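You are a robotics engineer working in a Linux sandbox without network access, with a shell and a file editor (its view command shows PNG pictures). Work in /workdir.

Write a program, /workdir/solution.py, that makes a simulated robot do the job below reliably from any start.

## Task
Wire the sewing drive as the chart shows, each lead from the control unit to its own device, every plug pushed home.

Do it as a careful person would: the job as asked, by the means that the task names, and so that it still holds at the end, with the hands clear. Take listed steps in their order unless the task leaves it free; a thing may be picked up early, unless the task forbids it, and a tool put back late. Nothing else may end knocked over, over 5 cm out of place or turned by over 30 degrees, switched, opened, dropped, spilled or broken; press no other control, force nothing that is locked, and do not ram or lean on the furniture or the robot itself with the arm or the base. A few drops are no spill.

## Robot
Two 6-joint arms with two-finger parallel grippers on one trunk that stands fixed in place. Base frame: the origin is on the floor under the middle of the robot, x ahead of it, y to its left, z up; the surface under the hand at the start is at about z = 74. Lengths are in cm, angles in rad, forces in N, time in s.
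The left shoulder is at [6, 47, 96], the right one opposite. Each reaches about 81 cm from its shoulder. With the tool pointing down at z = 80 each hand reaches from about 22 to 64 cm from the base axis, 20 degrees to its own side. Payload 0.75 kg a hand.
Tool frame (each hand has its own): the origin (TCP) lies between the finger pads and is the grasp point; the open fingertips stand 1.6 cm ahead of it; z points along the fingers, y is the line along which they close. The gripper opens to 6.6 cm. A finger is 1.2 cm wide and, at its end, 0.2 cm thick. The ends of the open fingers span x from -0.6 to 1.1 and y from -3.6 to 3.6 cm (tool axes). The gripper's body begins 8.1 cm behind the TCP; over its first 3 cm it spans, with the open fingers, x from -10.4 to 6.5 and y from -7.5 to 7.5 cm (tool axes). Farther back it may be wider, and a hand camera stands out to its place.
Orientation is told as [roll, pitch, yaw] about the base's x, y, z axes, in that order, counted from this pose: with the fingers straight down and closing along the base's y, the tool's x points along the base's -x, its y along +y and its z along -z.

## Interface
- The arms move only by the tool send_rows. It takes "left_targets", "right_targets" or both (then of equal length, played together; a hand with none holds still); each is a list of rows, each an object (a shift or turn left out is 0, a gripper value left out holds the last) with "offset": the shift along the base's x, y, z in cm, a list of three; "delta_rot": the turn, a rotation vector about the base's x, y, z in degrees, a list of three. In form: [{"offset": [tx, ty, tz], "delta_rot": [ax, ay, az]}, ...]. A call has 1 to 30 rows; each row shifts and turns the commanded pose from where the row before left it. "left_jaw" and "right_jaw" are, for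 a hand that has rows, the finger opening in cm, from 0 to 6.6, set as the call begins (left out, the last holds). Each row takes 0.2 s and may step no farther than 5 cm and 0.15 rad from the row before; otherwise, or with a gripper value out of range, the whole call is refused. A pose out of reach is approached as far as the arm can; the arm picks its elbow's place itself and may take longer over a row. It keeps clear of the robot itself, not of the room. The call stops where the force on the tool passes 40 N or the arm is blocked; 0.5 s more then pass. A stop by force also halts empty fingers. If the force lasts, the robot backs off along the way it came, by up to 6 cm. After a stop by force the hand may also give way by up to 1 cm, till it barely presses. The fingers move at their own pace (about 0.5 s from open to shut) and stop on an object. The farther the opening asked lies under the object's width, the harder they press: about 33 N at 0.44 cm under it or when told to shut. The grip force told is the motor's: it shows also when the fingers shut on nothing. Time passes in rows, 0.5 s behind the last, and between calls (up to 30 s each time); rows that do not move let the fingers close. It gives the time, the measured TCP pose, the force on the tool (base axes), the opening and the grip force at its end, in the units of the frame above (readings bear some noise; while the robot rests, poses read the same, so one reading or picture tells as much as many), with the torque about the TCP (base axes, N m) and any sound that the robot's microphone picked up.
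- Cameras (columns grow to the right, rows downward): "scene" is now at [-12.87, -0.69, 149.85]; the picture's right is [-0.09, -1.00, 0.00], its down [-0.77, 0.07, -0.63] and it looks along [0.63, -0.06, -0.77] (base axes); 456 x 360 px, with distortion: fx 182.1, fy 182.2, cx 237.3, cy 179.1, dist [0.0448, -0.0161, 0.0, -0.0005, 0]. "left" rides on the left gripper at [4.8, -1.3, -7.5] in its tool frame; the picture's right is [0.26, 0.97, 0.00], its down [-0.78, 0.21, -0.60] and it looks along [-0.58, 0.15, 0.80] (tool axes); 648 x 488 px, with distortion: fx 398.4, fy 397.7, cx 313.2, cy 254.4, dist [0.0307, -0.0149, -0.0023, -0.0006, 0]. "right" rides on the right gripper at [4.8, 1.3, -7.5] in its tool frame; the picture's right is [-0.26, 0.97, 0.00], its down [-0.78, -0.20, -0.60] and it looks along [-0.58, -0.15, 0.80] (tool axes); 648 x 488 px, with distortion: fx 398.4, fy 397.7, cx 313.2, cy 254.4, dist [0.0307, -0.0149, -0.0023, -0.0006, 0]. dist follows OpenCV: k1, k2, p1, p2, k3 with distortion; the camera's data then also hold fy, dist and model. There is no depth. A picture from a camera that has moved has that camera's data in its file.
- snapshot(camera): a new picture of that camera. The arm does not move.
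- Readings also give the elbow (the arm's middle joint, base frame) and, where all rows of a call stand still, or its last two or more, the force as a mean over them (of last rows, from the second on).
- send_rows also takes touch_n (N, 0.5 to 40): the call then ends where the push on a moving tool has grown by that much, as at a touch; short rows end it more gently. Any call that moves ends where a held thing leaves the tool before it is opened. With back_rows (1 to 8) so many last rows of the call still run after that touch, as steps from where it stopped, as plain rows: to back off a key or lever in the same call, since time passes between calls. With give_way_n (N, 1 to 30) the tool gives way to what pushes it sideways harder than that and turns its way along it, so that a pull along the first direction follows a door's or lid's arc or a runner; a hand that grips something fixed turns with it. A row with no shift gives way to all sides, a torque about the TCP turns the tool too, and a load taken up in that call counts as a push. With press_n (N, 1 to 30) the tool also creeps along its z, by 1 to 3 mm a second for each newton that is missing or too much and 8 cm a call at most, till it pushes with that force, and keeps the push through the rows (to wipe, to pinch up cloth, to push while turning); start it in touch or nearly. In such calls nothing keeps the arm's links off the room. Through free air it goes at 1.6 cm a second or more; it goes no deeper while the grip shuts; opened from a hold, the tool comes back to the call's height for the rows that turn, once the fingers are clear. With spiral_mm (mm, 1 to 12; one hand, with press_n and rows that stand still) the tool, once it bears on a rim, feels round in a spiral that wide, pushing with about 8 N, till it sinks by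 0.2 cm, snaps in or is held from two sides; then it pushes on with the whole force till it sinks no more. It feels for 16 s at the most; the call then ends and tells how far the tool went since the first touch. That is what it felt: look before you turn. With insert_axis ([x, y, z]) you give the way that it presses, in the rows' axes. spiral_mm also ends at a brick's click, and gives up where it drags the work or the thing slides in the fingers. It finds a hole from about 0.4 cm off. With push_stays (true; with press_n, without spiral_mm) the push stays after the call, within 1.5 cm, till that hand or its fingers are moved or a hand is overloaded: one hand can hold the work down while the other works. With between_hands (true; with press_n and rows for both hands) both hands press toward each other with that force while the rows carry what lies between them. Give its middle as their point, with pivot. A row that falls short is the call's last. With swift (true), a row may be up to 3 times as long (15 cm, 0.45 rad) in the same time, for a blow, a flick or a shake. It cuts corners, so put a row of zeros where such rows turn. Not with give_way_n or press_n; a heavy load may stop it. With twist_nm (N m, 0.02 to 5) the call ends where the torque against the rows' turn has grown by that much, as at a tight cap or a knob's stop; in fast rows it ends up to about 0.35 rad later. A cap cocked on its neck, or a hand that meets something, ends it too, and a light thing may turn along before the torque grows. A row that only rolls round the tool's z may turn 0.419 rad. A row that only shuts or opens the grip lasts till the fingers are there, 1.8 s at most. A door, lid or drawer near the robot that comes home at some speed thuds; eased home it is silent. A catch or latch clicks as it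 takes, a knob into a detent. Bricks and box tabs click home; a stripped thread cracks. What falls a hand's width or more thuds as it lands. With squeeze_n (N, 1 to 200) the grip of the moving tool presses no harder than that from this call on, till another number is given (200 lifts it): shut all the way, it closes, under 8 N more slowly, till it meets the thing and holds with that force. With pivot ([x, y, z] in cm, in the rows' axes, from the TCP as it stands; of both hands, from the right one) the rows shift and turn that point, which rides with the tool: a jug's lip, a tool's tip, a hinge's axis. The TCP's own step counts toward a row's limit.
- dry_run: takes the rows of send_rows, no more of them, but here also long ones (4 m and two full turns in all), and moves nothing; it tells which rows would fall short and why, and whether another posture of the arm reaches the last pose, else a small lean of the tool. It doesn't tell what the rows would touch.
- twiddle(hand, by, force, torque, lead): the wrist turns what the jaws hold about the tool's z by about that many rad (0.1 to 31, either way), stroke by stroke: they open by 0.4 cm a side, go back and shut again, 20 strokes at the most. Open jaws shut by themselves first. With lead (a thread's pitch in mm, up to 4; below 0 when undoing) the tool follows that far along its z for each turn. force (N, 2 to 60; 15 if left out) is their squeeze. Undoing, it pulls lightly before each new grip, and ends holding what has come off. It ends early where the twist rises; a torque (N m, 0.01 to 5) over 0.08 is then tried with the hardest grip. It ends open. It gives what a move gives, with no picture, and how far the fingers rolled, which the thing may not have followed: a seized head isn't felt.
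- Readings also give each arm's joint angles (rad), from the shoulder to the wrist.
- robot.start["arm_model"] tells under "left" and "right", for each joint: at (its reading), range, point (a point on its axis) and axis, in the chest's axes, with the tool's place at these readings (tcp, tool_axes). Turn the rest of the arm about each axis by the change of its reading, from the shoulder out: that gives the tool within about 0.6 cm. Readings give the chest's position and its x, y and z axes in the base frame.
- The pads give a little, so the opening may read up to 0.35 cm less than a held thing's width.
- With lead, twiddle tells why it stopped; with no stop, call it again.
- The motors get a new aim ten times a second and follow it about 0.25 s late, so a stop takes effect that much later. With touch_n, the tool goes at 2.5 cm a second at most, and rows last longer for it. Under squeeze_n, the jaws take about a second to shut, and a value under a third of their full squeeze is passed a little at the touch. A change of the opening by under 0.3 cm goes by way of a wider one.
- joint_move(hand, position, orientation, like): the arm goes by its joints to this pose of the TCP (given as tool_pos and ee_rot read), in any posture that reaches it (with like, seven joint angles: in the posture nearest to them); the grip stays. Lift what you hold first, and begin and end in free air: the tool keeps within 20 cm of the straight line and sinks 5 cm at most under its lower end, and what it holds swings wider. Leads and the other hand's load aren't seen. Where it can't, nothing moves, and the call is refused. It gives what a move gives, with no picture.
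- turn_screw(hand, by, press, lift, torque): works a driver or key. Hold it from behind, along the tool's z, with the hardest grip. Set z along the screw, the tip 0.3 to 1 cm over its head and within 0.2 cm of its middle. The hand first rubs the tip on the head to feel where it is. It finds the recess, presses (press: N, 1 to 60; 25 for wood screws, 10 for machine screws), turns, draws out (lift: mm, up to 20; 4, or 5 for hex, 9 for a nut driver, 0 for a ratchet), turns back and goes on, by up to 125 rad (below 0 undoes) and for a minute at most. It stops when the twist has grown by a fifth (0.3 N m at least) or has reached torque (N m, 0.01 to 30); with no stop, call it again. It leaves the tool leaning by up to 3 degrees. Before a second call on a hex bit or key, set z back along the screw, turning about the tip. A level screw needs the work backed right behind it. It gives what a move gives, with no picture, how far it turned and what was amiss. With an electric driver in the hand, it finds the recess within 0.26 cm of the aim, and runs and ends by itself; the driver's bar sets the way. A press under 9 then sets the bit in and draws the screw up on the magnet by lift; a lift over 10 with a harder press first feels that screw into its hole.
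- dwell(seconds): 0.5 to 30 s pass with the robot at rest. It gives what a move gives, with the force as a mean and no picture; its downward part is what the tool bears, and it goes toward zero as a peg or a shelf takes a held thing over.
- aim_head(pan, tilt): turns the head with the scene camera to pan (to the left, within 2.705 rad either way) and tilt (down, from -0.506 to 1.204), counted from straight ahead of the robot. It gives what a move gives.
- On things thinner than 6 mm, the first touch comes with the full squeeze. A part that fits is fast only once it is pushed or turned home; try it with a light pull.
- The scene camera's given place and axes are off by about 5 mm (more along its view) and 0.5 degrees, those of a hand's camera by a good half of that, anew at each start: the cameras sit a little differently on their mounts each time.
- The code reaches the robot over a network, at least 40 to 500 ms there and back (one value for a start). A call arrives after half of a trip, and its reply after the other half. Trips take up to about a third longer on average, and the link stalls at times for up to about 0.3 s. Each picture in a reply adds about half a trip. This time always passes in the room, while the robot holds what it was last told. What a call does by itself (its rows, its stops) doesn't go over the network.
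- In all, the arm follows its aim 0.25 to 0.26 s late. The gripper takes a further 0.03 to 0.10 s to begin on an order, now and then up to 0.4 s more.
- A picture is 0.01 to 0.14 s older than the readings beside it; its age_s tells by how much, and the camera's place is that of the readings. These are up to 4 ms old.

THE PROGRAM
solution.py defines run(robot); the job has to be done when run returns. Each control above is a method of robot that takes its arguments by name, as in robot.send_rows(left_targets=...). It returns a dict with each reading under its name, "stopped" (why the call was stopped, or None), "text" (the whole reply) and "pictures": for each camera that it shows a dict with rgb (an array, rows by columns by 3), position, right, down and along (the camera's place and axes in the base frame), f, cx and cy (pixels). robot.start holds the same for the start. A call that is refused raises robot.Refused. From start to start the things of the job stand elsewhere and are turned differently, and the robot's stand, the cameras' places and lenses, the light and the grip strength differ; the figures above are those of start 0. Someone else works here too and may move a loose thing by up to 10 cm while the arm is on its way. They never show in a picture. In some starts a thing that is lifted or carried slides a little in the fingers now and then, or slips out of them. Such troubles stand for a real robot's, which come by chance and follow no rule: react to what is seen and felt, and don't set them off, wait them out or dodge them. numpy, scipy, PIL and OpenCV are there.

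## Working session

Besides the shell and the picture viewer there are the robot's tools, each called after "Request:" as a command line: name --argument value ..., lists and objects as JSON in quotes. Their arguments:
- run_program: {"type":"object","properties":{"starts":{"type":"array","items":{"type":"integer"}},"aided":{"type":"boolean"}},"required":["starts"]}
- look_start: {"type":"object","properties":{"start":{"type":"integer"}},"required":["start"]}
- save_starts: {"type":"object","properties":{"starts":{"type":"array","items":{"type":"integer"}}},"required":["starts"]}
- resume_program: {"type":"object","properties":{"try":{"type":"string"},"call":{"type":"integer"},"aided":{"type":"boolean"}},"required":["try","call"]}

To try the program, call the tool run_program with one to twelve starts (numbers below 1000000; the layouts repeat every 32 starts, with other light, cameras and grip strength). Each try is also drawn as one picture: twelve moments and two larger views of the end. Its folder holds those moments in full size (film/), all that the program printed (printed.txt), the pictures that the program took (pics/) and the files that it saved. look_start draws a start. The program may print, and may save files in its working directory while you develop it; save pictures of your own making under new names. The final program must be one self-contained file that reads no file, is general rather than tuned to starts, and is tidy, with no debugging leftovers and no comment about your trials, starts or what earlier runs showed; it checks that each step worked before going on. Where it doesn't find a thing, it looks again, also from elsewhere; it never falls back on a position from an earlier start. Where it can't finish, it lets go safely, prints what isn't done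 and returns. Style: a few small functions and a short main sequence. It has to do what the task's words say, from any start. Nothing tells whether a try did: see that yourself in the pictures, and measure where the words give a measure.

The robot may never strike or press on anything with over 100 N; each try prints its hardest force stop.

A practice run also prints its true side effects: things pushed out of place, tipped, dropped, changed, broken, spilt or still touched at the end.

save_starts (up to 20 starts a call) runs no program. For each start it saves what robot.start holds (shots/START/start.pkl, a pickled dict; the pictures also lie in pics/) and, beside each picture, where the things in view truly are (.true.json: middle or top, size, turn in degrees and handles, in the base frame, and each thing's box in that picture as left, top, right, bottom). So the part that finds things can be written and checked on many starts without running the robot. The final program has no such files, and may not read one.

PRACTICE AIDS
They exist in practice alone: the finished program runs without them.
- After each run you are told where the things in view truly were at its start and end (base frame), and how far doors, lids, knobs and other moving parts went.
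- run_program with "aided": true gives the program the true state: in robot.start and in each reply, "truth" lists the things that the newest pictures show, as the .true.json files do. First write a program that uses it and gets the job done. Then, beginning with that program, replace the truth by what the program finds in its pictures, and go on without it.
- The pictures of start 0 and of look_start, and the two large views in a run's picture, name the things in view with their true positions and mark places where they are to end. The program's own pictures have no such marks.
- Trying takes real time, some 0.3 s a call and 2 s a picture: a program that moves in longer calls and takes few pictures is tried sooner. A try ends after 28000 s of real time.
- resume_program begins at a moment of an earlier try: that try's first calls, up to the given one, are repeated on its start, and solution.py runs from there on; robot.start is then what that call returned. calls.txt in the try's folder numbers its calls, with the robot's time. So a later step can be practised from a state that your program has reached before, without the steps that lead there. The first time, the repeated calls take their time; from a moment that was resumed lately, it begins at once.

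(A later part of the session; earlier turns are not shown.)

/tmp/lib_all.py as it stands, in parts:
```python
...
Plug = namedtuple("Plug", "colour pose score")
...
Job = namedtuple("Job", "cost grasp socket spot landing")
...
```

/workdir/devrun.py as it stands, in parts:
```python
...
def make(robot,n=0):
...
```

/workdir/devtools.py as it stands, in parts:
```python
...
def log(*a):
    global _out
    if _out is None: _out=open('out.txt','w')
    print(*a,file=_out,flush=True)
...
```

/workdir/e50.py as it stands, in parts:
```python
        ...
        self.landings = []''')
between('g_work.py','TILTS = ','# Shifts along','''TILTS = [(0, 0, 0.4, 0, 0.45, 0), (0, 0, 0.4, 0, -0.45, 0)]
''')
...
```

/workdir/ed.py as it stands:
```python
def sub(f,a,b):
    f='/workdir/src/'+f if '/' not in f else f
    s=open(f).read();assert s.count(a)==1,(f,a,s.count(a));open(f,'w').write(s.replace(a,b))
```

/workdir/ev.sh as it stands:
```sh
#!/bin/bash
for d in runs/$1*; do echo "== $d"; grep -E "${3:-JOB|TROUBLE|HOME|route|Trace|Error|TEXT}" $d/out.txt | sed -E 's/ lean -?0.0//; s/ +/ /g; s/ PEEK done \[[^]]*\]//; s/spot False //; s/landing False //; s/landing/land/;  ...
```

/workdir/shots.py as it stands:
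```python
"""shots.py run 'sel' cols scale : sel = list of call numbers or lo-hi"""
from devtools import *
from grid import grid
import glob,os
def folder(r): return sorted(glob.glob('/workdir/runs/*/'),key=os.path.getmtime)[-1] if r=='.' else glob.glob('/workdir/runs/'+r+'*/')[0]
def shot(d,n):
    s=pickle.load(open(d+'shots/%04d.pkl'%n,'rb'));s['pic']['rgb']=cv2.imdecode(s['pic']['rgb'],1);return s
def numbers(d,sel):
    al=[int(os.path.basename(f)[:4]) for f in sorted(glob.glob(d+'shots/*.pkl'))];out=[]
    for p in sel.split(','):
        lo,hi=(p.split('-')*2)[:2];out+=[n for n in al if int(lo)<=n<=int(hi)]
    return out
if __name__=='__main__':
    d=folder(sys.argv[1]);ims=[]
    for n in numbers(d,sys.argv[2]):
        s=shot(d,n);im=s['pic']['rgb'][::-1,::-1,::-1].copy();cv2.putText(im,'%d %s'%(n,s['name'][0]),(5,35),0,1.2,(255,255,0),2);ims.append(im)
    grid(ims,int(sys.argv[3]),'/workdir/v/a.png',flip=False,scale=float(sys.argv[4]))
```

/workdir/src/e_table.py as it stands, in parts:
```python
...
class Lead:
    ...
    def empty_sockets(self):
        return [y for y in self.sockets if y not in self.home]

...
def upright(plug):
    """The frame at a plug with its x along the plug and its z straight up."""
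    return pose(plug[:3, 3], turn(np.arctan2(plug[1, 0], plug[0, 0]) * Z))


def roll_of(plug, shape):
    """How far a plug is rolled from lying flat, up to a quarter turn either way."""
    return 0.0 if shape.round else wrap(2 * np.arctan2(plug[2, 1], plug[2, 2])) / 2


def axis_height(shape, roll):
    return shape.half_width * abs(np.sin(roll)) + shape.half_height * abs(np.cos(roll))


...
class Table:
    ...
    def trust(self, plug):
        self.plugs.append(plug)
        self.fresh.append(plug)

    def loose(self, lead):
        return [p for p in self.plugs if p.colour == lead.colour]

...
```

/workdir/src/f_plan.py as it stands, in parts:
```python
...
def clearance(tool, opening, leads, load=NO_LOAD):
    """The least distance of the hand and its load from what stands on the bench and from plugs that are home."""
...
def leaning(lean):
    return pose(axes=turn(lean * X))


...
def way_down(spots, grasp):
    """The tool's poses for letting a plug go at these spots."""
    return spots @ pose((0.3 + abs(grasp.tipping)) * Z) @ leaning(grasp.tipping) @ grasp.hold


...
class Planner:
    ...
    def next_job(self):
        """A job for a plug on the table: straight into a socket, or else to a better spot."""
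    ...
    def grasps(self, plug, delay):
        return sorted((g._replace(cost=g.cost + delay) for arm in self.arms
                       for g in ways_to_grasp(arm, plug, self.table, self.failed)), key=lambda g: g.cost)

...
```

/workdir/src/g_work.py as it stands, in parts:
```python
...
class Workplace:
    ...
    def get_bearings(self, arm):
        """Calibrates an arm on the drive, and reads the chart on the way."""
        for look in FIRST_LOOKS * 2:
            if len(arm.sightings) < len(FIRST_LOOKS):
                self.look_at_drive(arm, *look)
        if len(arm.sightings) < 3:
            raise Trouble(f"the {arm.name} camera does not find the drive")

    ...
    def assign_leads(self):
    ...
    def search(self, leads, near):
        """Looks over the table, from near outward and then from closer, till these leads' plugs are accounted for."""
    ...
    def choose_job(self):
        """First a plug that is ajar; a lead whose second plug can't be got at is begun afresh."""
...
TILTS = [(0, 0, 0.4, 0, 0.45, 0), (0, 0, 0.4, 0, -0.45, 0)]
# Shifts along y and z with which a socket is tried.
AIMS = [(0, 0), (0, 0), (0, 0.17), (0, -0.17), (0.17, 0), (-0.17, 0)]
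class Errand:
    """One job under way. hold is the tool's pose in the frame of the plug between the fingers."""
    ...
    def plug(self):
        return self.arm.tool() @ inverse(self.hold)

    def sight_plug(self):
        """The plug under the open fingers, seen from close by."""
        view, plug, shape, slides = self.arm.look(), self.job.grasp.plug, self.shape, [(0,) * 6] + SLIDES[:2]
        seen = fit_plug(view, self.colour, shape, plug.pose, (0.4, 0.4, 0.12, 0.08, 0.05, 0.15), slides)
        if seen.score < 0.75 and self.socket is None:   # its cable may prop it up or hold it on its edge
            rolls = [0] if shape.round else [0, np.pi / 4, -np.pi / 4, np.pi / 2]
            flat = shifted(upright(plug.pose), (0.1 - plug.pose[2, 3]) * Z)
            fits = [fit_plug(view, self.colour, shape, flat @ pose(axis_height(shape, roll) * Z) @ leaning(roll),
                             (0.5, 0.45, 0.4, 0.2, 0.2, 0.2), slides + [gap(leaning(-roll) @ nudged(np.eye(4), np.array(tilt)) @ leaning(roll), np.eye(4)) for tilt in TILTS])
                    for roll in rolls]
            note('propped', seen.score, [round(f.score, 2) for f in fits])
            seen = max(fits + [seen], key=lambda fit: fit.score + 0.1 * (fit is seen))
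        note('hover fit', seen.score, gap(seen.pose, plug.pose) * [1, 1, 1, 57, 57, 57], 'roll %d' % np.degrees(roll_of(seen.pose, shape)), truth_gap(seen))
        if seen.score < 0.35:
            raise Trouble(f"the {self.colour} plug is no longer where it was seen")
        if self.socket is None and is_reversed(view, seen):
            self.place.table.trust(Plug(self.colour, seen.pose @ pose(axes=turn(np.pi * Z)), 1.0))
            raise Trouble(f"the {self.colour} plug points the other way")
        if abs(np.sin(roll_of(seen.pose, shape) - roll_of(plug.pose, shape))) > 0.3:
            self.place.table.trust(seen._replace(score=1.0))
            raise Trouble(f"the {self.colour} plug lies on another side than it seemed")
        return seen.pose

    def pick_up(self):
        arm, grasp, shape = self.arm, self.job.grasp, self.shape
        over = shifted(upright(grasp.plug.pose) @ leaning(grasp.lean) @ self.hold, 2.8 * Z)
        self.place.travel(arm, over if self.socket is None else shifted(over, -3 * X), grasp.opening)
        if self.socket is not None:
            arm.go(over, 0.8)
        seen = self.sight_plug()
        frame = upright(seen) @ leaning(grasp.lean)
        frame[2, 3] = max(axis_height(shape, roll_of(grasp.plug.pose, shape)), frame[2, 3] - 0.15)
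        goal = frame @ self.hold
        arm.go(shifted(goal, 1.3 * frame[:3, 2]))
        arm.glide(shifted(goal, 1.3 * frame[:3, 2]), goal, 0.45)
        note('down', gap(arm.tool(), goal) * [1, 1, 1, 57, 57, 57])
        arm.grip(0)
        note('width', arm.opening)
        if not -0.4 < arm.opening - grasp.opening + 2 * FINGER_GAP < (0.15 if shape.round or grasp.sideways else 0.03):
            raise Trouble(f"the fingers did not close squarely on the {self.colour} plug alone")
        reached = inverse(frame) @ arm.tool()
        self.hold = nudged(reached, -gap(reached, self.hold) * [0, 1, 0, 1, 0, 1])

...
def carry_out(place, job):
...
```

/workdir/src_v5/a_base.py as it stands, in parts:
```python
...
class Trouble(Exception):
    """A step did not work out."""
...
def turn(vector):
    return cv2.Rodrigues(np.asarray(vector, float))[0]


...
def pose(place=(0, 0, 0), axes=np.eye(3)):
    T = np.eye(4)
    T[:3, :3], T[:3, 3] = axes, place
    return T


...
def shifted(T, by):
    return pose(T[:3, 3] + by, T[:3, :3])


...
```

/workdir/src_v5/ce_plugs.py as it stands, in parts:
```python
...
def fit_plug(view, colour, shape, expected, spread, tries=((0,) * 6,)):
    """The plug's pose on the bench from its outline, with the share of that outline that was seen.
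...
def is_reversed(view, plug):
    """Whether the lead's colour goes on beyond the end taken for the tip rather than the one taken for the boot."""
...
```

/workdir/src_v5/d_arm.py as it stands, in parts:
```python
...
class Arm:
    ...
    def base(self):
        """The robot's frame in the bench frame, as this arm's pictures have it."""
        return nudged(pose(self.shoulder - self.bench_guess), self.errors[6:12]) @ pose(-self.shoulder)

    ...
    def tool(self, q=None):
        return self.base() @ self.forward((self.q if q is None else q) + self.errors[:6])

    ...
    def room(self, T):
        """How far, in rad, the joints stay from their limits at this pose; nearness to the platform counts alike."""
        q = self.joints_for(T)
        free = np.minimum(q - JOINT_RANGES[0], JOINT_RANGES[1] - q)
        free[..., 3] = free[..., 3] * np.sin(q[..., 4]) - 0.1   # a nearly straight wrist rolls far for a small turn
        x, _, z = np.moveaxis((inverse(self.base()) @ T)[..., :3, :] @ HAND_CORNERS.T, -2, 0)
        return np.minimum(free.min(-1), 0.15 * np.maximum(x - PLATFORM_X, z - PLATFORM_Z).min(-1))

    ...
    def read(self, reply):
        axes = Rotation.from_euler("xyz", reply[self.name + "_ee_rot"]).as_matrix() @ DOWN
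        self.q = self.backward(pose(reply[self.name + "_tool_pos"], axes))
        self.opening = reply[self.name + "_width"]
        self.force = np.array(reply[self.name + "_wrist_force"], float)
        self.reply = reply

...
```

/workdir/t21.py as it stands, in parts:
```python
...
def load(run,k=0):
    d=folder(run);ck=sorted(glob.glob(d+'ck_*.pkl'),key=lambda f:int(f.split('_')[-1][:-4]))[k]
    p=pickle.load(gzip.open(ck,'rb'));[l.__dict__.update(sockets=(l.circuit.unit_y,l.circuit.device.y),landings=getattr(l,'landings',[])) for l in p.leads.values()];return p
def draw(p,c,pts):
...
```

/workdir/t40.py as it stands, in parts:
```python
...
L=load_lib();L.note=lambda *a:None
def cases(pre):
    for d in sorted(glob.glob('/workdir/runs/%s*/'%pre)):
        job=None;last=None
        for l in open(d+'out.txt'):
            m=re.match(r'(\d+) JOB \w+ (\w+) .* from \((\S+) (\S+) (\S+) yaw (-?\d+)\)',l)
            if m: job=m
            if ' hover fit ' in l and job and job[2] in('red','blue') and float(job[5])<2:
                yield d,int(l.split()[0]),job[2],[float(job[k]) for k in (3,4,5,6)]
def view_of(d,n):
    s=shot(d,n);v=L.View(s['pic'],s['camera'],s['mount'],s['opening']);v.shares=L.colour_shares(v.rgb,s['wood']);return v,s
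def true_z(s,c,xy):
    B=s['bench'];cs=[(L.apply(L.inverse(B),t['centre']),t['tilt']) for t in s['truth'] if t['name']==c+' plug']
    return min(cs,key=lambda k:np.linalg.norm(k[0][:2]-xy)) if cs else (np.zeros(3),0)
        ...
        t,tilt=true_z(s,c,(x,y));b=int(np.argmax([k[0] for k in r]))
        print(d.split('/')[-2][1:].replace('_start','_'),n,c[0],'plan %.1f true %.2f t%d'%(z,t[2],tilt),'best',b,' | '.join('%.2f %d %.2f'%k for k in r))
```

```bash
cd /workdir && cat > e51.py <<'E'
from ed import sub
def between(f,a,b,new):
    f='/workdir/src/'+f;s=open(f).read();i=s.index(a);j=s.index(b,i);open(f,'w').write(s[:i]+new+s[j:])
between('g_work.py','TILTS = ','# Shifts along','')
between('g_work.py','            rolls = [0] if','            note(\'propped\'','''            rolls, ground = [0] if shape.round else [0, np.pi / 4, -np.pi / 4, np.pi / 2], upright(plug.pose)
            ground[2, 3] = 0.1
            ways = [ground @ pose((axis_height(shape, roll) + abs(tilt)) * Z, turn(tilt * Y)) @ leaning(roll)
                    for roll, tilt in product(rolls, (0, 0.4, -0.4))]
            fits = [fit_plug(view, self.colour, shape, way, (0.5, 0.45, 0.4, 0.2, 0.2, 0.2), slides) for way in ways]
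''')
sub('g_work.py','over = shifted(upright(grasp.plug.pose) @ leaning(grasp.lean) @ self.hold, 2.8 * Z)','over = upright(grasp.plug.pose) @ leaning(grasp.lean) @ pose((2.8 + abs(grasp.lean)) * Z) @ self.hold')
sub('g_work.py','grasp.sideways else 0.03','grasp.sideways else 0.0')
E
python e51.py && cat > t41.py <<'E'
from t40 import *
import types
n_ok=0
for pre in sys.argv[1:]:
    for d,n,c,(x,y,z,yaw) in cases(pre):
        v,s=view_of(d,n);shape=L.SHAPES['flat' if c=='red' else 'square']
        t,tilt=true_z(s,c,(x,y))
        if t[2]<0.85: continue
        T=L.pose((x,y,z),L.turn(np.radians(yaw)*L.Z)@L.turn((z>.9)*np.pi/2*L.X))
        e=L.Errand.__new__(L.Errand);e.arm=types.SimpleNamespace(look=lambda:v);e.shape=shape;e.colour=c;e.socket=None
        e.job=types.SimpleNamespace(grasp=types.SimpleNamespace(plug=L.Plug(c,T,1)));got=[]
        e.place=types.SimpleNamespace(table=types.SimpleNamespace(trust=lambda p:None));L.truth_gap=lambda p:got.append(p)
        t0=time.time()
        try: e.sight_plug();r='ok'
        except L.Trouble as k: r=str(k)[-12:]
        p=got[0]
        if p.score<.8 or abs(p.pose[2,3]-t[2])>.25: print(d.split('/')[-2][1:].replace('_start','_'),n,c[0],'plan %.1f true %.2f t%d'%(z,t[2],tilt),'-> %.2f roll %d z %.2f t%d'%(p.score,np.degrees(L.roll_of(p.pose,shape)),p.pose[2,3],90-np.degrees(p.pose[2,0])*-1),r,'%.1fs'%(time.time()-t0))
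        else: n_ok+=1
print(n_ok)
E
python t41.py 021 022
```

```text
21_0 358 r plan 0.7 true 1.20 t82 -> 0.79 roll 22 z 1.22 t81 an it seemed 3.0s
21_0 489 r plan 1.0 true 1.00 t92 -> 0.79 roll 89 z 0.99 t90 ok 0.2s
21_7 109 b plan 1.0 true 1.30 t79 -> 0.64 roll -86 z 1.29 t80 ok 2.9s
21_7 125 b plan 0.7 true 1.20 t90 -> 0.77 roll -58 z 1.11 t91 an it seemed 2.9s
21_7 277 b plan 0.7 true 1.20 t90 -> 0.67 roll -81 z 0.83 t77 an it seemed 3.1s
21_9 264 b plan 0.7 true 0.90 t82 -> 0.78 roll -1 z 0.90 t88 ok 0.2s
21_9 506 b plan 0.7 true 1.60 t68 -> 0.52 roll 8 z -0.05 t105 ok 2.8s
21_9 630 b plan 1.0 true 1.60 t68 -> 0.71 roll -63 z 1.12 t65 an it seemed 2.6s
21_9 755 b plan 0.7 true 1.30 t83 -> 0.58 roll -89 z 1.94 t62 an it seemed 3.1s
21_9 915 b plan 0.7 true 1.40 t90 -> 0.68 roll -88 z 0.86 t79 an it seemed 2.7s
21_9 923 b plan 1.0 true 1.40 t90 -> 0.73 roll 88 z 1.37 t90 ok 2.6s
22_12 461 r plan 1.0 true 1.00 t90 -> 0.82 roll -88 z 0.74 t91 ok 0.2s
22_2 924 b plan 0.7 true 1.20 t90 -> 0.78 roll -50 z 1.14 t89 an it seemed 3.1s
22_8 195 b plan 0.7 true 1.00 t75 -> 0.76 roll -2 z 0.89 t72 ok 2.7s
22_8 293 b plan 0.7 true 1.10 t90 -> 0.65 roll -32 z 0.98 t90 an it seemed 2.9s
22_8 401 b plan 0.7 true 1.20 t90 -> 0.80 roll 67 z 0.86 t91 an it seemed 3.1s
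22_8 409 b plan 0.7 true 1.20 t90 -> 0.72 roll 66 z 0.72 t93 an it seemed 3.2s
22_8 458 b plan 0.7 true 1.00 t90 -> 0.65 roll -89 z 1.02 t90 an it seemed 2.9s
22_8 724 b plan 0.7 true 1.20 t90 -> 0.70 roll -73 z 0.99 t89 an it seemed 3.1s
22_8 810 b plan 0.7 true 1.40 t69 -> 0.67 roll 44 z 1.39 t69 an it seemed 3.1s
22_8 825 b plan 0.7 true 1.10 t90 -> 0.72 roll 82 z 1.59 t69 an it seemed 2.8s
22_8 1365 r plan 0.7 true 1.00 t90 -> 0.92 roll -89 z 0.65 t94 an it seemed 3.1s
63
```

```bash
cd /workdir && cat > e52.py <<'E'
from ed import sub
sub('g_work.py','''        if self.socket is None and is_reversed(view, seen):
            self.place.table.trust(Plug(self.colour, seen.pose @ pose(axes=turn(np.pi * Z)), 1.0))
            raise Trouble(f"the {self.colour} plug points the other way")
        if abs(np.sin(roll_of(seen.pose, shape) - roll_of(plug.pose, shape))) > 0.3:
            self.place.table.trust(seen._replace(score=1.0))
            raise Trouble(f"the {self.colour} plug lies on another side than it seemed")
        return seen.pose
''','''        roll = roll_of(seen.pose, shape)
        lying = shifted(seen.pose, max(axis_height(shape, roll) - seen.pose[2, 3], -0.15) * Z)
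        if self.socket is None and is_reversed(view, seen):
            self.place.table.trust(Plug(self.colour, lying @ pose(axes=turn(np.pi * Z)), 1.0))
            raise Trouble(f"the {self.colour} plug points the other way")
        if abs(np.sin(roll - roll_of(plug.pose, shape))) > 0.3:
            self.place.table.trust(Plug(self.colour, lying, 1.0))
            raise Trouble(f"the {self.colour} plug is rolled otherwise than it seemed")
        return lying
''')
sub('g_work.py','''        seen = self.sight_plug()
        frame = upright(seen) @ leaning(grasp.lean)
        frame[2, 3] = max(axis_height(shape, roll_of(grasp.plug.pose, shape)), frame[2, 3] - 0.15)
''','''        frame = upright(self.sight_plug()) @ leaning(grasp.lean)
''')
E
python e52.py && cat stub.py && cat > solution.py <<'E'
import sys;sys.path.insert(0,'/workdir')
import devrun,numpy as np,traceback
from devtools import log
def run(robot):
    L,robot=devrun.make(robot)
    try:
        p=L.Workplace(robot)
        for a in p.arms: p.get_bearings(a)
        p.assign_leads();p.search(p.leads.values(),p.arms[1].tool()[:3,3])
        lead=p.leads['red' if p.arms[0].base()[1,3]>3 else 'blue']
        p.planner.delays=lambda:{lead:0}
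        for _ in range(6):
            if not lead.home: L.carry_out(p,p.choose_job())
        ways=L.ways_to_lean
        for k,way in enumerate([1,1,1]):
            L.ways_to_lean=lambda lead,frame,roll,along:[(-0.65*way,0.8*way,True,0)] if along<-2 else []
            for _ in range(3):
                plug=p.table.loose(lead)[0]
                gs=[g for g in p.planner.grasps(plug,0) if p.planner.fits(g)]
                spot=L.upright(plug.pose);spot[2,3]=0.7
                gs=[g for g in gs if g.arm.room(L.way_down(spot,g))>.03 and L.clearance(L.way_down(spot,g),3,p.leads)>.3]
                if not gs: log('no grasp');break
                n=len(p.planner.failed);L.carry_out(p,L.Job(0,gs[0],None,spot,None))
                if len(p.planner.failed)==n: break
                p.planner.failed.pop()
        L.ways_to_lean=ways;lead.setbacks=0
        for _ in range(8):
            if lead.empty_sockets(): L.carry_out(p,p.choose_job())
    except Exception: log(traceback.format_exc());raise
E
```

```text
import os
os.environ['OPENBLAS_NUM_THREADS']='1'
import sys; sys.path.insert(0,'/workdir')
from devrun import run
```

Request:
run_program --starts '[3,7,8,5]' --aided true

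```text
start 3: the program crashed; ended at 98 s after 52 calls; force stops 0; side effects: none; picture: runs/023_start3/film.png
truly, at the start (base frame, cm): yellow lead middle [48.4, -23.1, 74.3]; yellow plug middle [46.0, -36.6, 74.7], turned 172.0 degrees; yellow plug middle [49.7, -37.1, 74.7], turned 172.0 degrees; red lead middle [32.1, -34.4, 74.3]; red plug middle [28.6, -21.9, 74.7], turned 7.0 degrees; red plug middle [32.4, -21.5, 74.7], turned 7.0 degrees; blue lead middle [47.3, 29.6, 74.3]; blue plug middle [41.0, 18.0, 74.7], turned 160.0 degrees; blue plug middle [44.6, 16.7, 74.7], turned 160.0 degrees; green lead middle [38.7, 26.7, 74.3]; green plug middle [36.2, 39.8, 74.7], turned 15.0 degrees; green plug middle [39.9, 40.8, 74.7], turned 15.0 degrees; white lead middle [36.2, -6.9, 74.3]; white plug middle [28.8, 3.7, 74.7], turned 26.0 degrees; white plug middle [32.3, 5.4, 74.7], turned 26.0 degrees
truly, at the end (base frame, cm): yellow lead middle [48.4, -23.1, 74.3]; yellow plug middle [46.0, -36.6, 74.7], turned 172.0 degrees; yellow plug middle [49.7, -37.1, 74.7], turned 172.0 degrees; red lead middle [32.1, -34.4, 74.3]; red plug middle [28.6, -21.9, 74.7], turned 7.0 degrees; red plug middle [32.4, -21.5, 74.7], turned 7.0 degrees; blue lead middle [47.3, 29.6, 74.3]; blue plug middle [41.0, 18.0, 74.7], turned 160.0 degrees; blue plug middle [44.6, 16.7, 74.7], turned 160.0 degrees; green lead middle [38.7, 26.7, 74.3]; green plug middle [36.2, 39.8, 74.7], turned 15.0 degrees; green plug middle [39.9, 40.8, 74.7], turned 15.0 degrees; white lead middle [36.2, -6.9, 74.3]; white plug middle [28.8, 3.7, 74.7], turned 26.0 degrees; white plug middle [32.3, 5.4, 74.7], turned 26.0 degrees; wiring chart middle [69.9, -6.5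, 87.3], turned -90.0 degrees
Traceback (most recent call last):
  File "solution.py", line 13, in run
    if not lead.home: L.carry_out(p,p.choose_job())
                                    ~~~~~~~~~~~~^^
  File "/workdir/devrun.py", line 43, in choose2
    pickle.dump(p,gzip.open('ck_%d.pkl'%robot.n,'wb',1));log(robot.n,'CHECKPOINT cpu %d'%time.process_time())
    ~~~~~~~~~~~^^^^^^^^^^^^^^^^^^^^^^^^^^^^^^^^^^^^^^^^^
AttributeError: Can't get local object 'run.<locals>.<lambda>'

start 7: the program crashed; ended at 85 s after 39 calls; force stops 0; side effects: none; picture: runs/023_start7/film.png
truly, at the start (base frame, cm): yellow lead middle [33.3, -14.6, 74.3]; yellow plug middle [40.5, -26.7, 74.7], turned -142.0 degrees; yellow plug middle [43.3, -24.2, 74.7], turned -142.0 degrees; red lead middle [31.9, -26.5, 74.3]; red plug middle [24.3, -16.1, 74.7], turned 28.0 degrees; red plug middle [27.6, -14.3, 74.7], turned 28.0 degrees; blue lead middle [38.1, 35.9, 74.4]; blue plug middle [39.9, 25.5, 74.7], turned -155.0 degrees; blue plug middle [43.3, 27.1, 74.7], turned -155.0 degrees; green lead middle [33.4, 32.4, 74.3]; green plug middle [32.7, 46.4, 74.7], turned -5.0 degrees; green plug middle [36.5, 46.1, 74.7], turned -5.0 degrees; white lead middle [33.3, -4.4, 74.4]; white plug middle [30.4, 8.1, 74.7], turned 9.0 degrees; white plug middle [33.7, 8.6, 74.7], turned 5.0 degrees; wiring chart middle [64.1, -4.6, 87.3], turned -88.0 degrees
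truly, at the end (base frame, cm): yellow lead middle [33.3, -14.6, 74.3]; yellow plug middle [40.5, -26.7, 74.7], turned -142.0 degrees; yellow plug middle [43.3, -24.2, 74.7], turned -142.0 degrees; red lead middle [31.9, -26.5, 74.3]; red plug middle [24.3, -16.1, 74.7], turned 28.0 degrees; red plug middle [27.6, -14.3, 74.7], turned 28.0 degrees; blue lead middle [38.1, 35.9, 74.4]; blue plug middle [39.9, 25.5, 74.7], turned -155.0 degrees; blue plug middle [43.3, 27.1, 74.7], turned -155.0 degrees; green lead middle [33.4, 32.4, 74.3]; green plug middle [32.7, 46.4, 74.7], turned -5.0 degrees; green plug middle [36.5, 46.1, 74.7], turned -5.0 degrees; white lead middle [33.3, -4.4, 74.4]; white plug middle [30.4, 8.1, 74.7], turned 9.0 degrees; white plug middle [33.7, 8.6, 74.7], turned 5.0 degrees
Traceback (most recent call last):
  File "solution.py", line 13, in run
    if not lead.home: L.carry_out(p,p.choose_job())
                                    ~~~~~~~~~~~~^^
  File "/workdir/devrun.py", line 43, in choose2
    pickle.dump(p,gzip.open('ck_%d.pkl'%robot.n,'wb',1));log(robot.n,'CHECKPOINT cpu %d'%time.process_time())
    ~~~~~~~~~~~^^^^^^^^^^^^^^^^^^^^^^^^^^^^^^^^^^^^^^^^^
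AttributeError: Can't get local object 'run.<locals>.<lambda>'

start 8: the program crashed; ended at 79 s after 39 calls; force stops 0; side effects: none; picture: runs/023_start8/film.png
truly, at the start (base frame, cm): yellow lead middle [41.8, -12.0, 74.8]; yellow plug middle [43.5, -20.6, 74.7], turned -146.0 degrees; yellow plug middle [46.6, -18.5, 74.7], turned -146.0 degrees; red lead middle [38.7, -19.1, 74.3]; red plug middle [38.3, -6.2, 74.7], turned -7.0 degrees; red plug middle [42.0, -6.5, 74.7], turned -6.0 degrees; blue lead middle [48.0, 28.8, 74.3]; blue plug middle [46.1, 14.9, 74.7], turned 180.0 degrees; blue plug middle [50.3, 17.0, 74.7], turned 171.0 degrees; green lead middle [45.7, 37.2, 74.5]; green plug middle [39.0, 47.7, 74.7], turned 10.0 degrees; green plug middle [42.1, 52.0, 74.7], turned 20.0 degrees; white lead middle [33.9, 4.1, 74.3]; white plug middle [28.7, 15.9, 74.7], turned 16.0 degrees; white plug middle [32.3, 17.0, 74.7], turned 16.0 degrees; wiring chart middle [69.9, -1.5, 87.3], turned -90.0 degrees
truly, at the end (base frame, cm): yellow lead middle [41.8, -12.0, 74.8]; yellow plug middle [43.5, -20.6, 74.7], turned -146.0 degrees; yellow plug middle [46.6, -18.5, 74.7], turned -146.0 degrees; red lead middle [38.7, -19.1, 74.3]; red plug middle [38.3, -6.2, 74.7], turned -7.0 degrees; red plug middle [42.0, -6.5, 74.7], turned -6.0 degrees; blue lead middle [48.0, 28.8, 74.3]; blue plug middle [46.1, 14.9, 74.7], turned 180.0 degrees; blue plug middle [50.3, 17.0, 74.7], turned 171.0 degrees; green lead middle [45.7, 37.2, 74.5]; green plug middle [39.0, 47.7, 74.7], turned 10.0 degrees; green plug middle [42.1, 52.0, 74.7], turned 20.0 degrees; white lead middle [33.9, 4.1, 74.3]; white plug middle [28.7,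 15.9, 74.7], turned 16.0 degrees; white plug middle [32.3, 17.0, 74.7], turned 16.0 degrees
Traceback (most recent call last):
  File "solution.py", line 13, in run
    if not lead.home: L.carry_out(p,p.choose_job())
                                    ~~~~~~~~~~~~^^
  File "/workdir/devrun.py", line 43, in choose2
    pickle.dump(p,gzip.open('ck_%d.pkl'%robot.n,'wb',1));log(robot.n,'CHECKPOINT cpu %d'%time.process_time())
    ~~~~~~~~~~~^^^^^^^^^^^^^^^^^^^^^^^^^^^^^^^^^^^^^^^^^
AttributeError: Can't get local object 'run.<locals>.<lambda>'

start 5: the program crashed; ended at 81 s after 39 calls; force stops 0; side effects: none; picture: runs/023_start5/film.png
truly, at the start (base frame, cm): yellow lead middle [42.6, -25.7, 74.3]; yellow plug middle [40.6, -39.5, 74.7], turned 180.0 degrees; yellow plug middle [44.4, -39.5, 74.7], turned 179.0 degrees; red lead middle [37.0, -22.9, 74.3]; red plug middle [38.1, -10.1, 74.7], turned -13.0 degrees; red plug middle [41.7, -10.9, 74.7], turned -16.0 degrees; blue lead middle [42.2, 19.9, 74.3]; blue plug middle [45.8, 7.3, 74.7], turned -156.0 degrees; blue plug middle [49.3, 8.8, 74.7], turned -156.0 degrees; green lead middle [43.8, 32.4, 74.3]; green plug middle [38.3, 45.2, 74.7], turned 16.0 degrees; green plug middle [42.0, 46.2, 74.7], turned 16.0 degrees; white lead middle [33.3, -12.7, 74.3]; white plug middle [30.2, -1.0, 74.7], turned 22.0 degrees; white plug middle [33.7, 0.4, 74.7], turned 22.0 degrees; wiring chart middle [69.9, -6.5, 87.3], turned -90.0 degrees
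truly, at the end (base frame, cm): yellow lead middle [42.6, -25.7, 74.3]; yellow plug middle [40.6, -39.5, 74.7], turned 180.0 degrees; yellow plug middle [44.4, -39.5, 74.7], turned 179.0 degrees; red lead middle [37.0, -22.9, 74.3]; red plug middle [38.1, -10.1, 74.7], turned -13.0 degrees; red plug middle [41.7, -10.9, 74.7], turned -16.0 degrees; blue lead middle [42.2, 19.9, 74.3]; blue plug middle [45.8, 7.3, 74.7], turned -156.0 degrees; blue plug middle [49.3, 8.8, 74.7], turned -156.0 degrees; green lead middle [43.8, 32.4, 74.3]; green plug middle [38.3, 45.2, 74.7], turned 16.0 degrees; green plug middle [42.0, 46.2, 74.7], turned 16.0 degrees; white lead middle [33.3, -12.7, 74.3]; white plug middle [30.2, -1.0, 74.7], turned 22.0 degrees; white plug middle [33.7, 0.4, 74.7], turned 22.0 degrees
Traceback (most recent call last):
  File "solution.py", line 13, in run
    if not lead.home: L.carry_out(p,p.choose_job())
                                    ~~~~~~~~~~~~^^
  File "/workdir/devrun.py", line 43, in choose2
    pickle.dump(p,gzip.open('ck_%d.pkl'%robot.n,'wb',1));log(robot.n,'CHECKPOINT cpu %d'%time.process_time())
    ~~~~~~~~~~~^^^^^^^^^^^^^^^^^^^^^^^^^^^^^^^^^^^^^^^^^
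AttributeError: Can't get local object 'run.<locals>.<lambda>'
```

```bash
cd /workdir && sed -i 's/p.planner.delays=lambda:{lead:0}/L.Planner.delays=lambda s:{lead:0}/; s/^import sys;/import os;os.environ["OPENBLAS_NUM_THREADS"]="1"\nimport sys;/' solution.py && python - <<'E'
import time
from t21 import *
for run in ('022_start8','022_start3'):
    p=load(run)
    for l in p.leads.values(): l.tipping=0
    t=time.time();j=p.planner.next_job();print(time.time()-t,j.cost,j.grasp.plug.colour,j.socket,j.spot is not None)
E
sed -i 's/l.__dict__.update(sockets=/l.__dict__.update(tipping=getattr(l,"tipping",0),sockets=/' t21.py
```

```text
8.382700204849243 35.34305395457467 white -8.4 False
7.1766676902771 16.184934348090355 blue None True
```

Request:
run_program --starts '[3,7,8,5]' --aided true

```text
start 3: the program ran to its end; ended at 371 s after 181 calls; force stops 0; side effects: none; picture: runs/024_start3/film.png
truly, at the start (base frame, cm): yellow lead middle [48.4, -23.1, 74.3]; yellow plug middle [46.0, -36.6, 74.7], turned 172.0 degrees; yellow plug middle [49.7, -37.1, 74.7], turned 172.0 degrees; red lead middle [32.1, -34.4, 74.3]; red plug middle [28.6, -21.9, 74.7], turned 7.0 degrees; red plug middle [32.4, -21.5, 74.7], turned 7.0 degrees; blue lead middle [47.3, 29.6, 74.3]; blue plug middle [41.0, 18.0, 74.7], turned 160.0 degrees; blue plug middle [44.6, 16.7, 74.7], turned 160.0 degrees; green lead middle [38.7, 26.7, 74.3]; green plug middle [36.2, 39.8, 74.7], turned 15.0 degrees; green plug middle [39.9, 40.8, 74.7], turned 15.0 degrees; white lead middle [36.2, -6.9, 74.3]; white plug middle [28.8, 3.7, 74.7], turned 26.0 degrees; white plug middle [32.3, 5.4, 74.7], turned 26.0 degrees
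truly, at the end (base frame, cm): yellow lead middle [48.4, -23.1, 74.3]; yellow plug middle [46.0, -36.6, 74.7], turned 172.0 degrees; yellow plug middle [49.7, -37.1, 74.7], turned 172.0 degrees; red lead middle [32.1, -34.4, 74.3]; red plug middle [28.6, -21.9, 74.7], turned 7.0 degrees; red plug middle [32.4, -21.5, 74.7], turned 6.0 degrees; blue lead middle [39.5, -10.5, 75.5]; blue plug middle [51.1, -2.0, 77.2], turned 91.0 degrees; blue plug middle [51.0, -22.0, 77.2], turned 91.0 degrees; green lead middle [38.7, 26.7, 74.3]; green plug middle [36.2, 39.8, 74.7], turned 15.0 degrees; green plug middle [39.9, 40.8, 74.7], turned 15.0 degrees; white lead middle [34.7, -7.6, 74.3]; white plug middle [28.5, 3.5, 74.7], turned 10.0 degrees; white plug middle [32.3, 5.3, 74.7], turned 20.0 degrees; wiring chart middle [69.9, -6.5, 87.3], turned -90.0 degrees
the blue plug sits too awkwardly in the fingers

start 7: the program ran to its end; ended at 362 s after 172 calls; force stops 0; side effects: none; picture: runs/024_start7/film.png
truly, at the start (base frame, cm): yellow lead middle [33.3, -14.6, 74.3]; yellow plug middle [40.5, -26.7, 74.7], turned -142.0 degrees; yellow plug middle [43.3, -24.2, 74.7], turned -142.0 degrees; red lead middle [31.9, -26.5, 74.3]; red plug middle [24.3, -16.1, 74.7], turned 28.0 degrees; red plug middle [27.6, -14.3, 74.7], turned 28.0 degrees; blue lead middle [38.1, 35.9, 74.4]; blue plug middle [39.9, 25.5, 74.7], turned -155.0 degrees; blue plug middle [43.3, 27.1, 74.7], turned -155.0 degrees; green lead middle [33.4, 32.4, 74.3]; green plug middle [32.7, 46.4, 74.7], turned -5.0 degrees; green plug middle [36.5, 46.1, 74.7], turned -5.0 degrees; white lead middle [33.3, -4.4, 74.4]; white plug middle [30.4, 8.1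, 74.7], turned 9.0 degrees; white plug middle [33.7, 8.6, 74.7], turned 5.0 degrees; wiring chart middle [64.1, -4.6, 87.3], turned -88.0 degrees
truly, at the end (base frame, cm): yellow lead middle [33.3, -14.6, 74.3]; yellow plug middle [40.5, -26.8, 74.7], turned -142.0 degrees; yellow plug middle [43.3, -24.2, 74.7], turned -140.0 degrees; red lead middle [31.6, -26.0, 74.3]; red plug middle [24.7, -14.6, 74.7], turned 23.0 degrees; red plug middle [27.6, -14.3, 74.7], turned 28.0 degrees; blue lead middle [41.2, -3.0, 75.6]; blue plug middle [46.1, -16.9, 77.2], turned -91.0 degrees; blue plug middle [46.1, 3.0, 77.2], turned -89.0 degrees; green lead middle [39.0, 31.1, 74.3]; green plug middle [37.2, 44.9, 74.7], turned 13.0 degrees; white lead middle [33.2, -5.0, 74.4]; white plug middle [32.3, 7.2, 74.7], turned -7.0 degrees; white plug middle [34.0, 8.2, 74.7], turned 1.0 degrees; wiring chart middle [64.1, -4.6, 87.3], turned -88.0 degrees

start 8: the program ran to its end; ended at 263 s after 140 calls; force stops 0; side effects: none; picture: runs/024_start8/film.png
truly, at the start (base frame, cm): yellow lead middle [41.8, -12.0, 74.8]; yellow plug middle [43.5, -20.6, 74.7], turned -146.0 degrees; yellow plug middle [46.6, -18.5, 74.7], turned -146.0 degrees; red lead middle [38.7, -19.1, 74.3]; red plug middle [38.3, -6.2, 74.7], turned -7.0 degrees; red plug middle [42.0, -6.5, 74.7], turned -6.0 degrees; blue lead middle [48.0, 28.8, 74.3]; blue plug middle [46.1, 14.9, 74.7], turned 180.0 degrees; blue plug middle [50.3, 17.0, 74.7], turned 171.0 degrees; green lead middle [45.7, 37.2, 74.5]; green plug middle [39.0, 47.7, 74.7], turned 10.0 degrees; green plug middle [42.1, 52.0, 74.7], turned 20.0 degrees; white lead middle [33.9, 4.1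, 74.3]; white plug middle [28.7, 15.9, 74.7], turned 16.0 degrees; white plug middle [32.3, 17.0, 74.7], turned 16.0 degrees; wiring chart middle [69.9, -1.5, 87.3], turned -90.0 degrees
truly, at the end (base frame, cm): yellow lead middle [41.8, -12.0, 74.8]; yellow plug middle [43.5, -20.6, 74.7], turned -146.0 degrees; yellow plug middle [46.6, -18.5, 74.7], turned -146.0 degrees; red lead middle [38.7, -19.1, 74.3]; red plug middle [38.4, -6.2, 74.7], turned -8.0 degrees; red plug middle [42.0, -6.5, 74.7], turned -6.0 degrees; blue lead middle [40.8, -6.8, 76.2]; blue plug middle [51.0, 3.0, 77.2], turned -90.0 degrees; blue plug middle [51.1, -16.9, 77.3], turned -92.0 degrees; green lead middle [46.0, 37.4, 74.3]; green plug middle [38.9, 47.8, 74.7], turned 11.0 degrees; green plug middle [42.1, 52.0, 74.7], turned 20.0 degrees; white lead middle [33.5, 4.1, 74.3]; white plug middle [28.4, 16.0, 74.7], turned 7.0 degrees; white plug middle [32.2, 17.1, 74.7], turned 15.0 degrees; wiring chart middle [69.9, -1.5, 87.3], turned -90.0 degrees

start 5: the program ran to its end; ended at 280 s after 144 calls; force stops 0; side effects: none; picture: runs/024_start5/film.png
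truly, at the start (base frame, cm): yellow lead middle [42.6, -25.7, 74.3]; yellow plug middle [40.6, -39.5, 74.7], turned 180.0 degrees; yellow plug middle [44.4, -39.5, 74.7], turned 179.0 degrees; red lead middle [37.0, -22.9, 74.3]; red plug middle [38.1, -10.1, 74.7], turned -13.0 degrees; red plug middle [41.7, -10.9, 74.7], turned -16.0 degrees; blue lead middle [42.2, 19.9, 74.3]; blue plug middle [45.8, 7.3, 74.7], turned -156.0 degrees; blue plug middle [49.3, 8.8, 74.7], turned -156.0 degrees; green lead middle [43.8, 32.4, 74.3]; green plug middle [38.3, 45.2, 74.7], turned 16.0 degrees; green plug middle [42.0, 46.2, 74.7], turned 16.0 degrees; white lead middle [33.3, -12.7, 74.3]; white plug middle [30.2, -1.0, 74.7], turned 22.0 degrees; white plug middle [33.7, 0.4, 74.7], turned 22.0 degrees; wiring chart middle [69.9, -6.5, 87.3], turned -90.0 degrees
truly, at the end (base frame, cm): yellow lead middle [42.6, -25.7, 74.3]; yellow plug middle [40.6, -39.5, 74.7], turned 180.0 degrees; yellow plug middle [44.4, -39.5, 74.7], turned 179.0 degrees; red lead middle [37.0, -22.9, 74.3]; red plug middle [38.0, -10.1, 74.7], turned -13.0 degrees; red plug middle [41.7, -11.0, 74.7], turned -16.0 degrees; blue lead middle [40.9, -12.0, 76.4]; blue plug middle [51.0, -1.9, 77.2], turned 89.0 degrees; green lead middle [44.8, 32.7, 74.3]; green plug middle [38.3, 45.2, 74.7], turned 26.0 degrees; green plug middle [42.0, 46.2, 74.7], turned 16.0 degrees; white lead middle [33.3, -12.7, 74.3]; white plug middle [30.2, -1.0, 74.7], turned 23.0 degrees; white plug middle [33.7, 0.4, 74.7], turned 23.0 degrees; wiring chart middle [69.9, -6.5, 87.3], turned -90.0 degrees
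```

```bash
cd /workdir; ./ev.sh 024 175 "JOB|TROUBLE|HOME|route|Trace|hover fit|no grasp|width|TEXT" | sed -E 's/hover fit ([0-9.]+) \[[^]]*\]/hover \1/; s/ vs truth.*//'
```

```text
== runs/024_start3
52 JOB left blue cost 12.2 grasp 0.3 -0.10 pitch 35 from (-7.9 18.9 y -109) spot (-10.5 -2.0 y 0) land (-10.0 18.0 y 88) to None
55 hover 0.91 roll 0
60 width 1.94
77 JOB right blue cost 5.0 grasp 2.5 0.35 pitch 40 from (-12.6 -4.6 y -29) land (-12.0 -30.0 y -95) to 0.00
80 hover 0.87 roll 11
85 width 1.93
95 TROUBLE the blue plug sits too awkwardly in the fingers
105 JOB right blue cost 4.4 grasp 0.9 -0.10 pitch 40 from (-15.7 -31.2 y -100) land (-12.0 -20.0 y -98) to 0.00
107 hover 0.91 roll 0
112 width 1.93
147 HOME blue 0.00 b(-1.4 0.0 3.2 y-179 t91) b(-12.1 -19.8 0.7 y84 t90)
no grasp
no grasp
no grasp
149 JOB right blue cost 0.3 grasp 0.3 -0.10 pitch 10 from (-12.1 -19.6 y -100) to -20.00
151 hover 0.91 roll 1
156 width 1.92
181 HOME blue -20.00 b(-1.4 0.0 3.2 y-179 t91) b(-1.5 -20.0 3.2 y-179 t91)
== runs/024_start5
39 JOB left blue cost 12.4 grasp 0.1 -0.10 pitch 20 from (-6.7 9.5 y -60) spot (-13.5 -1.9 y 0) land (-14.5 20.0 y 92) to None
41 hover 0.91 roll 0
46 width 1.89
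65 JOB right blue cost 4.3 grasp 0.3 -0.10 pitch 10 from (-14.1 -1.8 y 0) land (-14.5 -48.0 y -72) to -20.00
68 hover 0.91 roll 0
73 width 1.87
107 HOME blue -20.00 b(-1.3 -20.0 3.2 y0 t91) b(-15.1 -46.2 0.7 y113 t90)
no grasp
no grasp
no grasp
109 JOB right blue cost 2.3 grasp 0.4 -0.10 pitch 40 from (-15.1 -46.0 y -69) to 0.00
111 hover 0.94 roll 0
116 width 1.88
144 HOME blue 0.00 b(-1.5 0.1 3.2 y179 t89)
== runs/024_start7
39 JOB left blue cost 14.2 grasp 0.4 -0.10 pitch 40 from (-7.6 22.7 y -60) spot (-9.0 -6.6 y 0) land (-12.0 14.0 y 98) to None
41 hover 0.95 roll 0
46 width 1.90
69 JOB right blue cost 5.4 grasp 0.3 -0.10 pitch 10 from (-9.3 -6.3 y 0) land (-12.0 -46.0 y -67) to -20.00
72 hover 0.92 roll 0
77 width 1.92
112 HOME blue -20.00 b(-1.0 -16.3 3.2 y-1 t89) b(-18.6 -28.7 0.7 y-43 t90)
no grasp
no grasp
no grasp
117 JOB right blue cost 14.9 grasp 3.4 -0.10 pitch 20 back crossed from (-18.7 -32.7 y -40) spot (-18.0 7.4 y -120) to None
121 hover 0.80 roll 0
126 width 1.85
136 JOB left blue cost 0.8 grasp 0.1 -0.10 pitch 28 from (-18.1 7.4 y -160) to 0.00
138 hover 0.96 roll 0
143 width 1.92
172 HOME blue 0.00 b(-1.0 -16.2 3.2 y-1 t90) b(-0.3 3.7 3.2 y1 t90)
== runs/024_start8
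39 JOB left blue cost 23.6 grasp 0.3 -0.10 pitch 35 from (-6.4 12.0 y -90) land (-17.0 26.0 y 107) to 0.00
41 hover 0.93 roll 0
46 width 1.92
78 HOME blue 0.00 b(-1.5 0.0 3.2 y0 t90) b(-14.2 28.9 0.7 y92 t90)
no grasp
no grasp
no grasp
86 JOB left blue cost 12.8 grasp 2.1 -0.10 pitch 20 back crossed from (-14.1 28.7 y 90) spot (-18.0 -11.1 y 150) to None
89 hover 0.85 roll 0
94 width 1.91
104 JOB right blue cost 0.9 grasp 0.9 -0.10 pitch 10 from (-17.7 -10.6 y 160) to -20.00
107 hover 0.69 roll -1
112 width 1.87
140 HOME blue -20.00 b(-1.5 0.0 3.2 y0 t90) b(-1.4 -19.9 3.3 y-2 t89)
```

```bash
cd /workdir && sed -i 's/\[(-0.65\*way,0.8\*way,True,0)\]/[(-way*min(0.7,np.arcsin(L.axis_height(lead.shape,roll)-0.32)),0.8*way,True,0)]/; s/enumerate(\[1,1,1\])/enumerate([1,1,1,1] if p.arms[0].base()[1,3]>0 else [-1,-1,-1,-1])/; s/lead=p.leads\[.*/lead=p.leads["blue"]/' solution.py && cat solution.py | sed -n 8,22p
```

```text
        p=L.Workplace(robot)
        for a in p.arms: p.get_bearings(a)
        p.assign_leads();p.search(p.leads.values(),p.arms[1].tool()[:3,3])
        lead=p.leads["blue"]
        L.Planner.delays=lambda s:{lead:0}
        for _ in range(6):
            if not lead.home: L.carry_out(p,p.choose_job())
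        ways=L.ways_to_lean
        for k,way in enumerate([1,1,1,1] if p.arms[0].base()[1,3]>0 else [-1,-1,-1,-1]):
            L.ways_to_lean=lambda lead,frame,roll,along:[(-way*min(0.7,np.arcsin(L.axis_height(lead.shape,roll)-0.32)),0.8*way,True,0)] if along<-2 else []
            for _ in range(3):
                plug=p.table.loose(lead)[0]
                gs=[g for g in p.planner.grasps(plug,0) if p.planner.fits(g)]
                spot=L.upright(plug.pose);spot[2,3]=0.7
                gs=[g for g in gs if g.arm.room(L.way_down(spot,g))>.03 and L.clearance(L.way_down(spot,g),3,p.leads)>.3]
```

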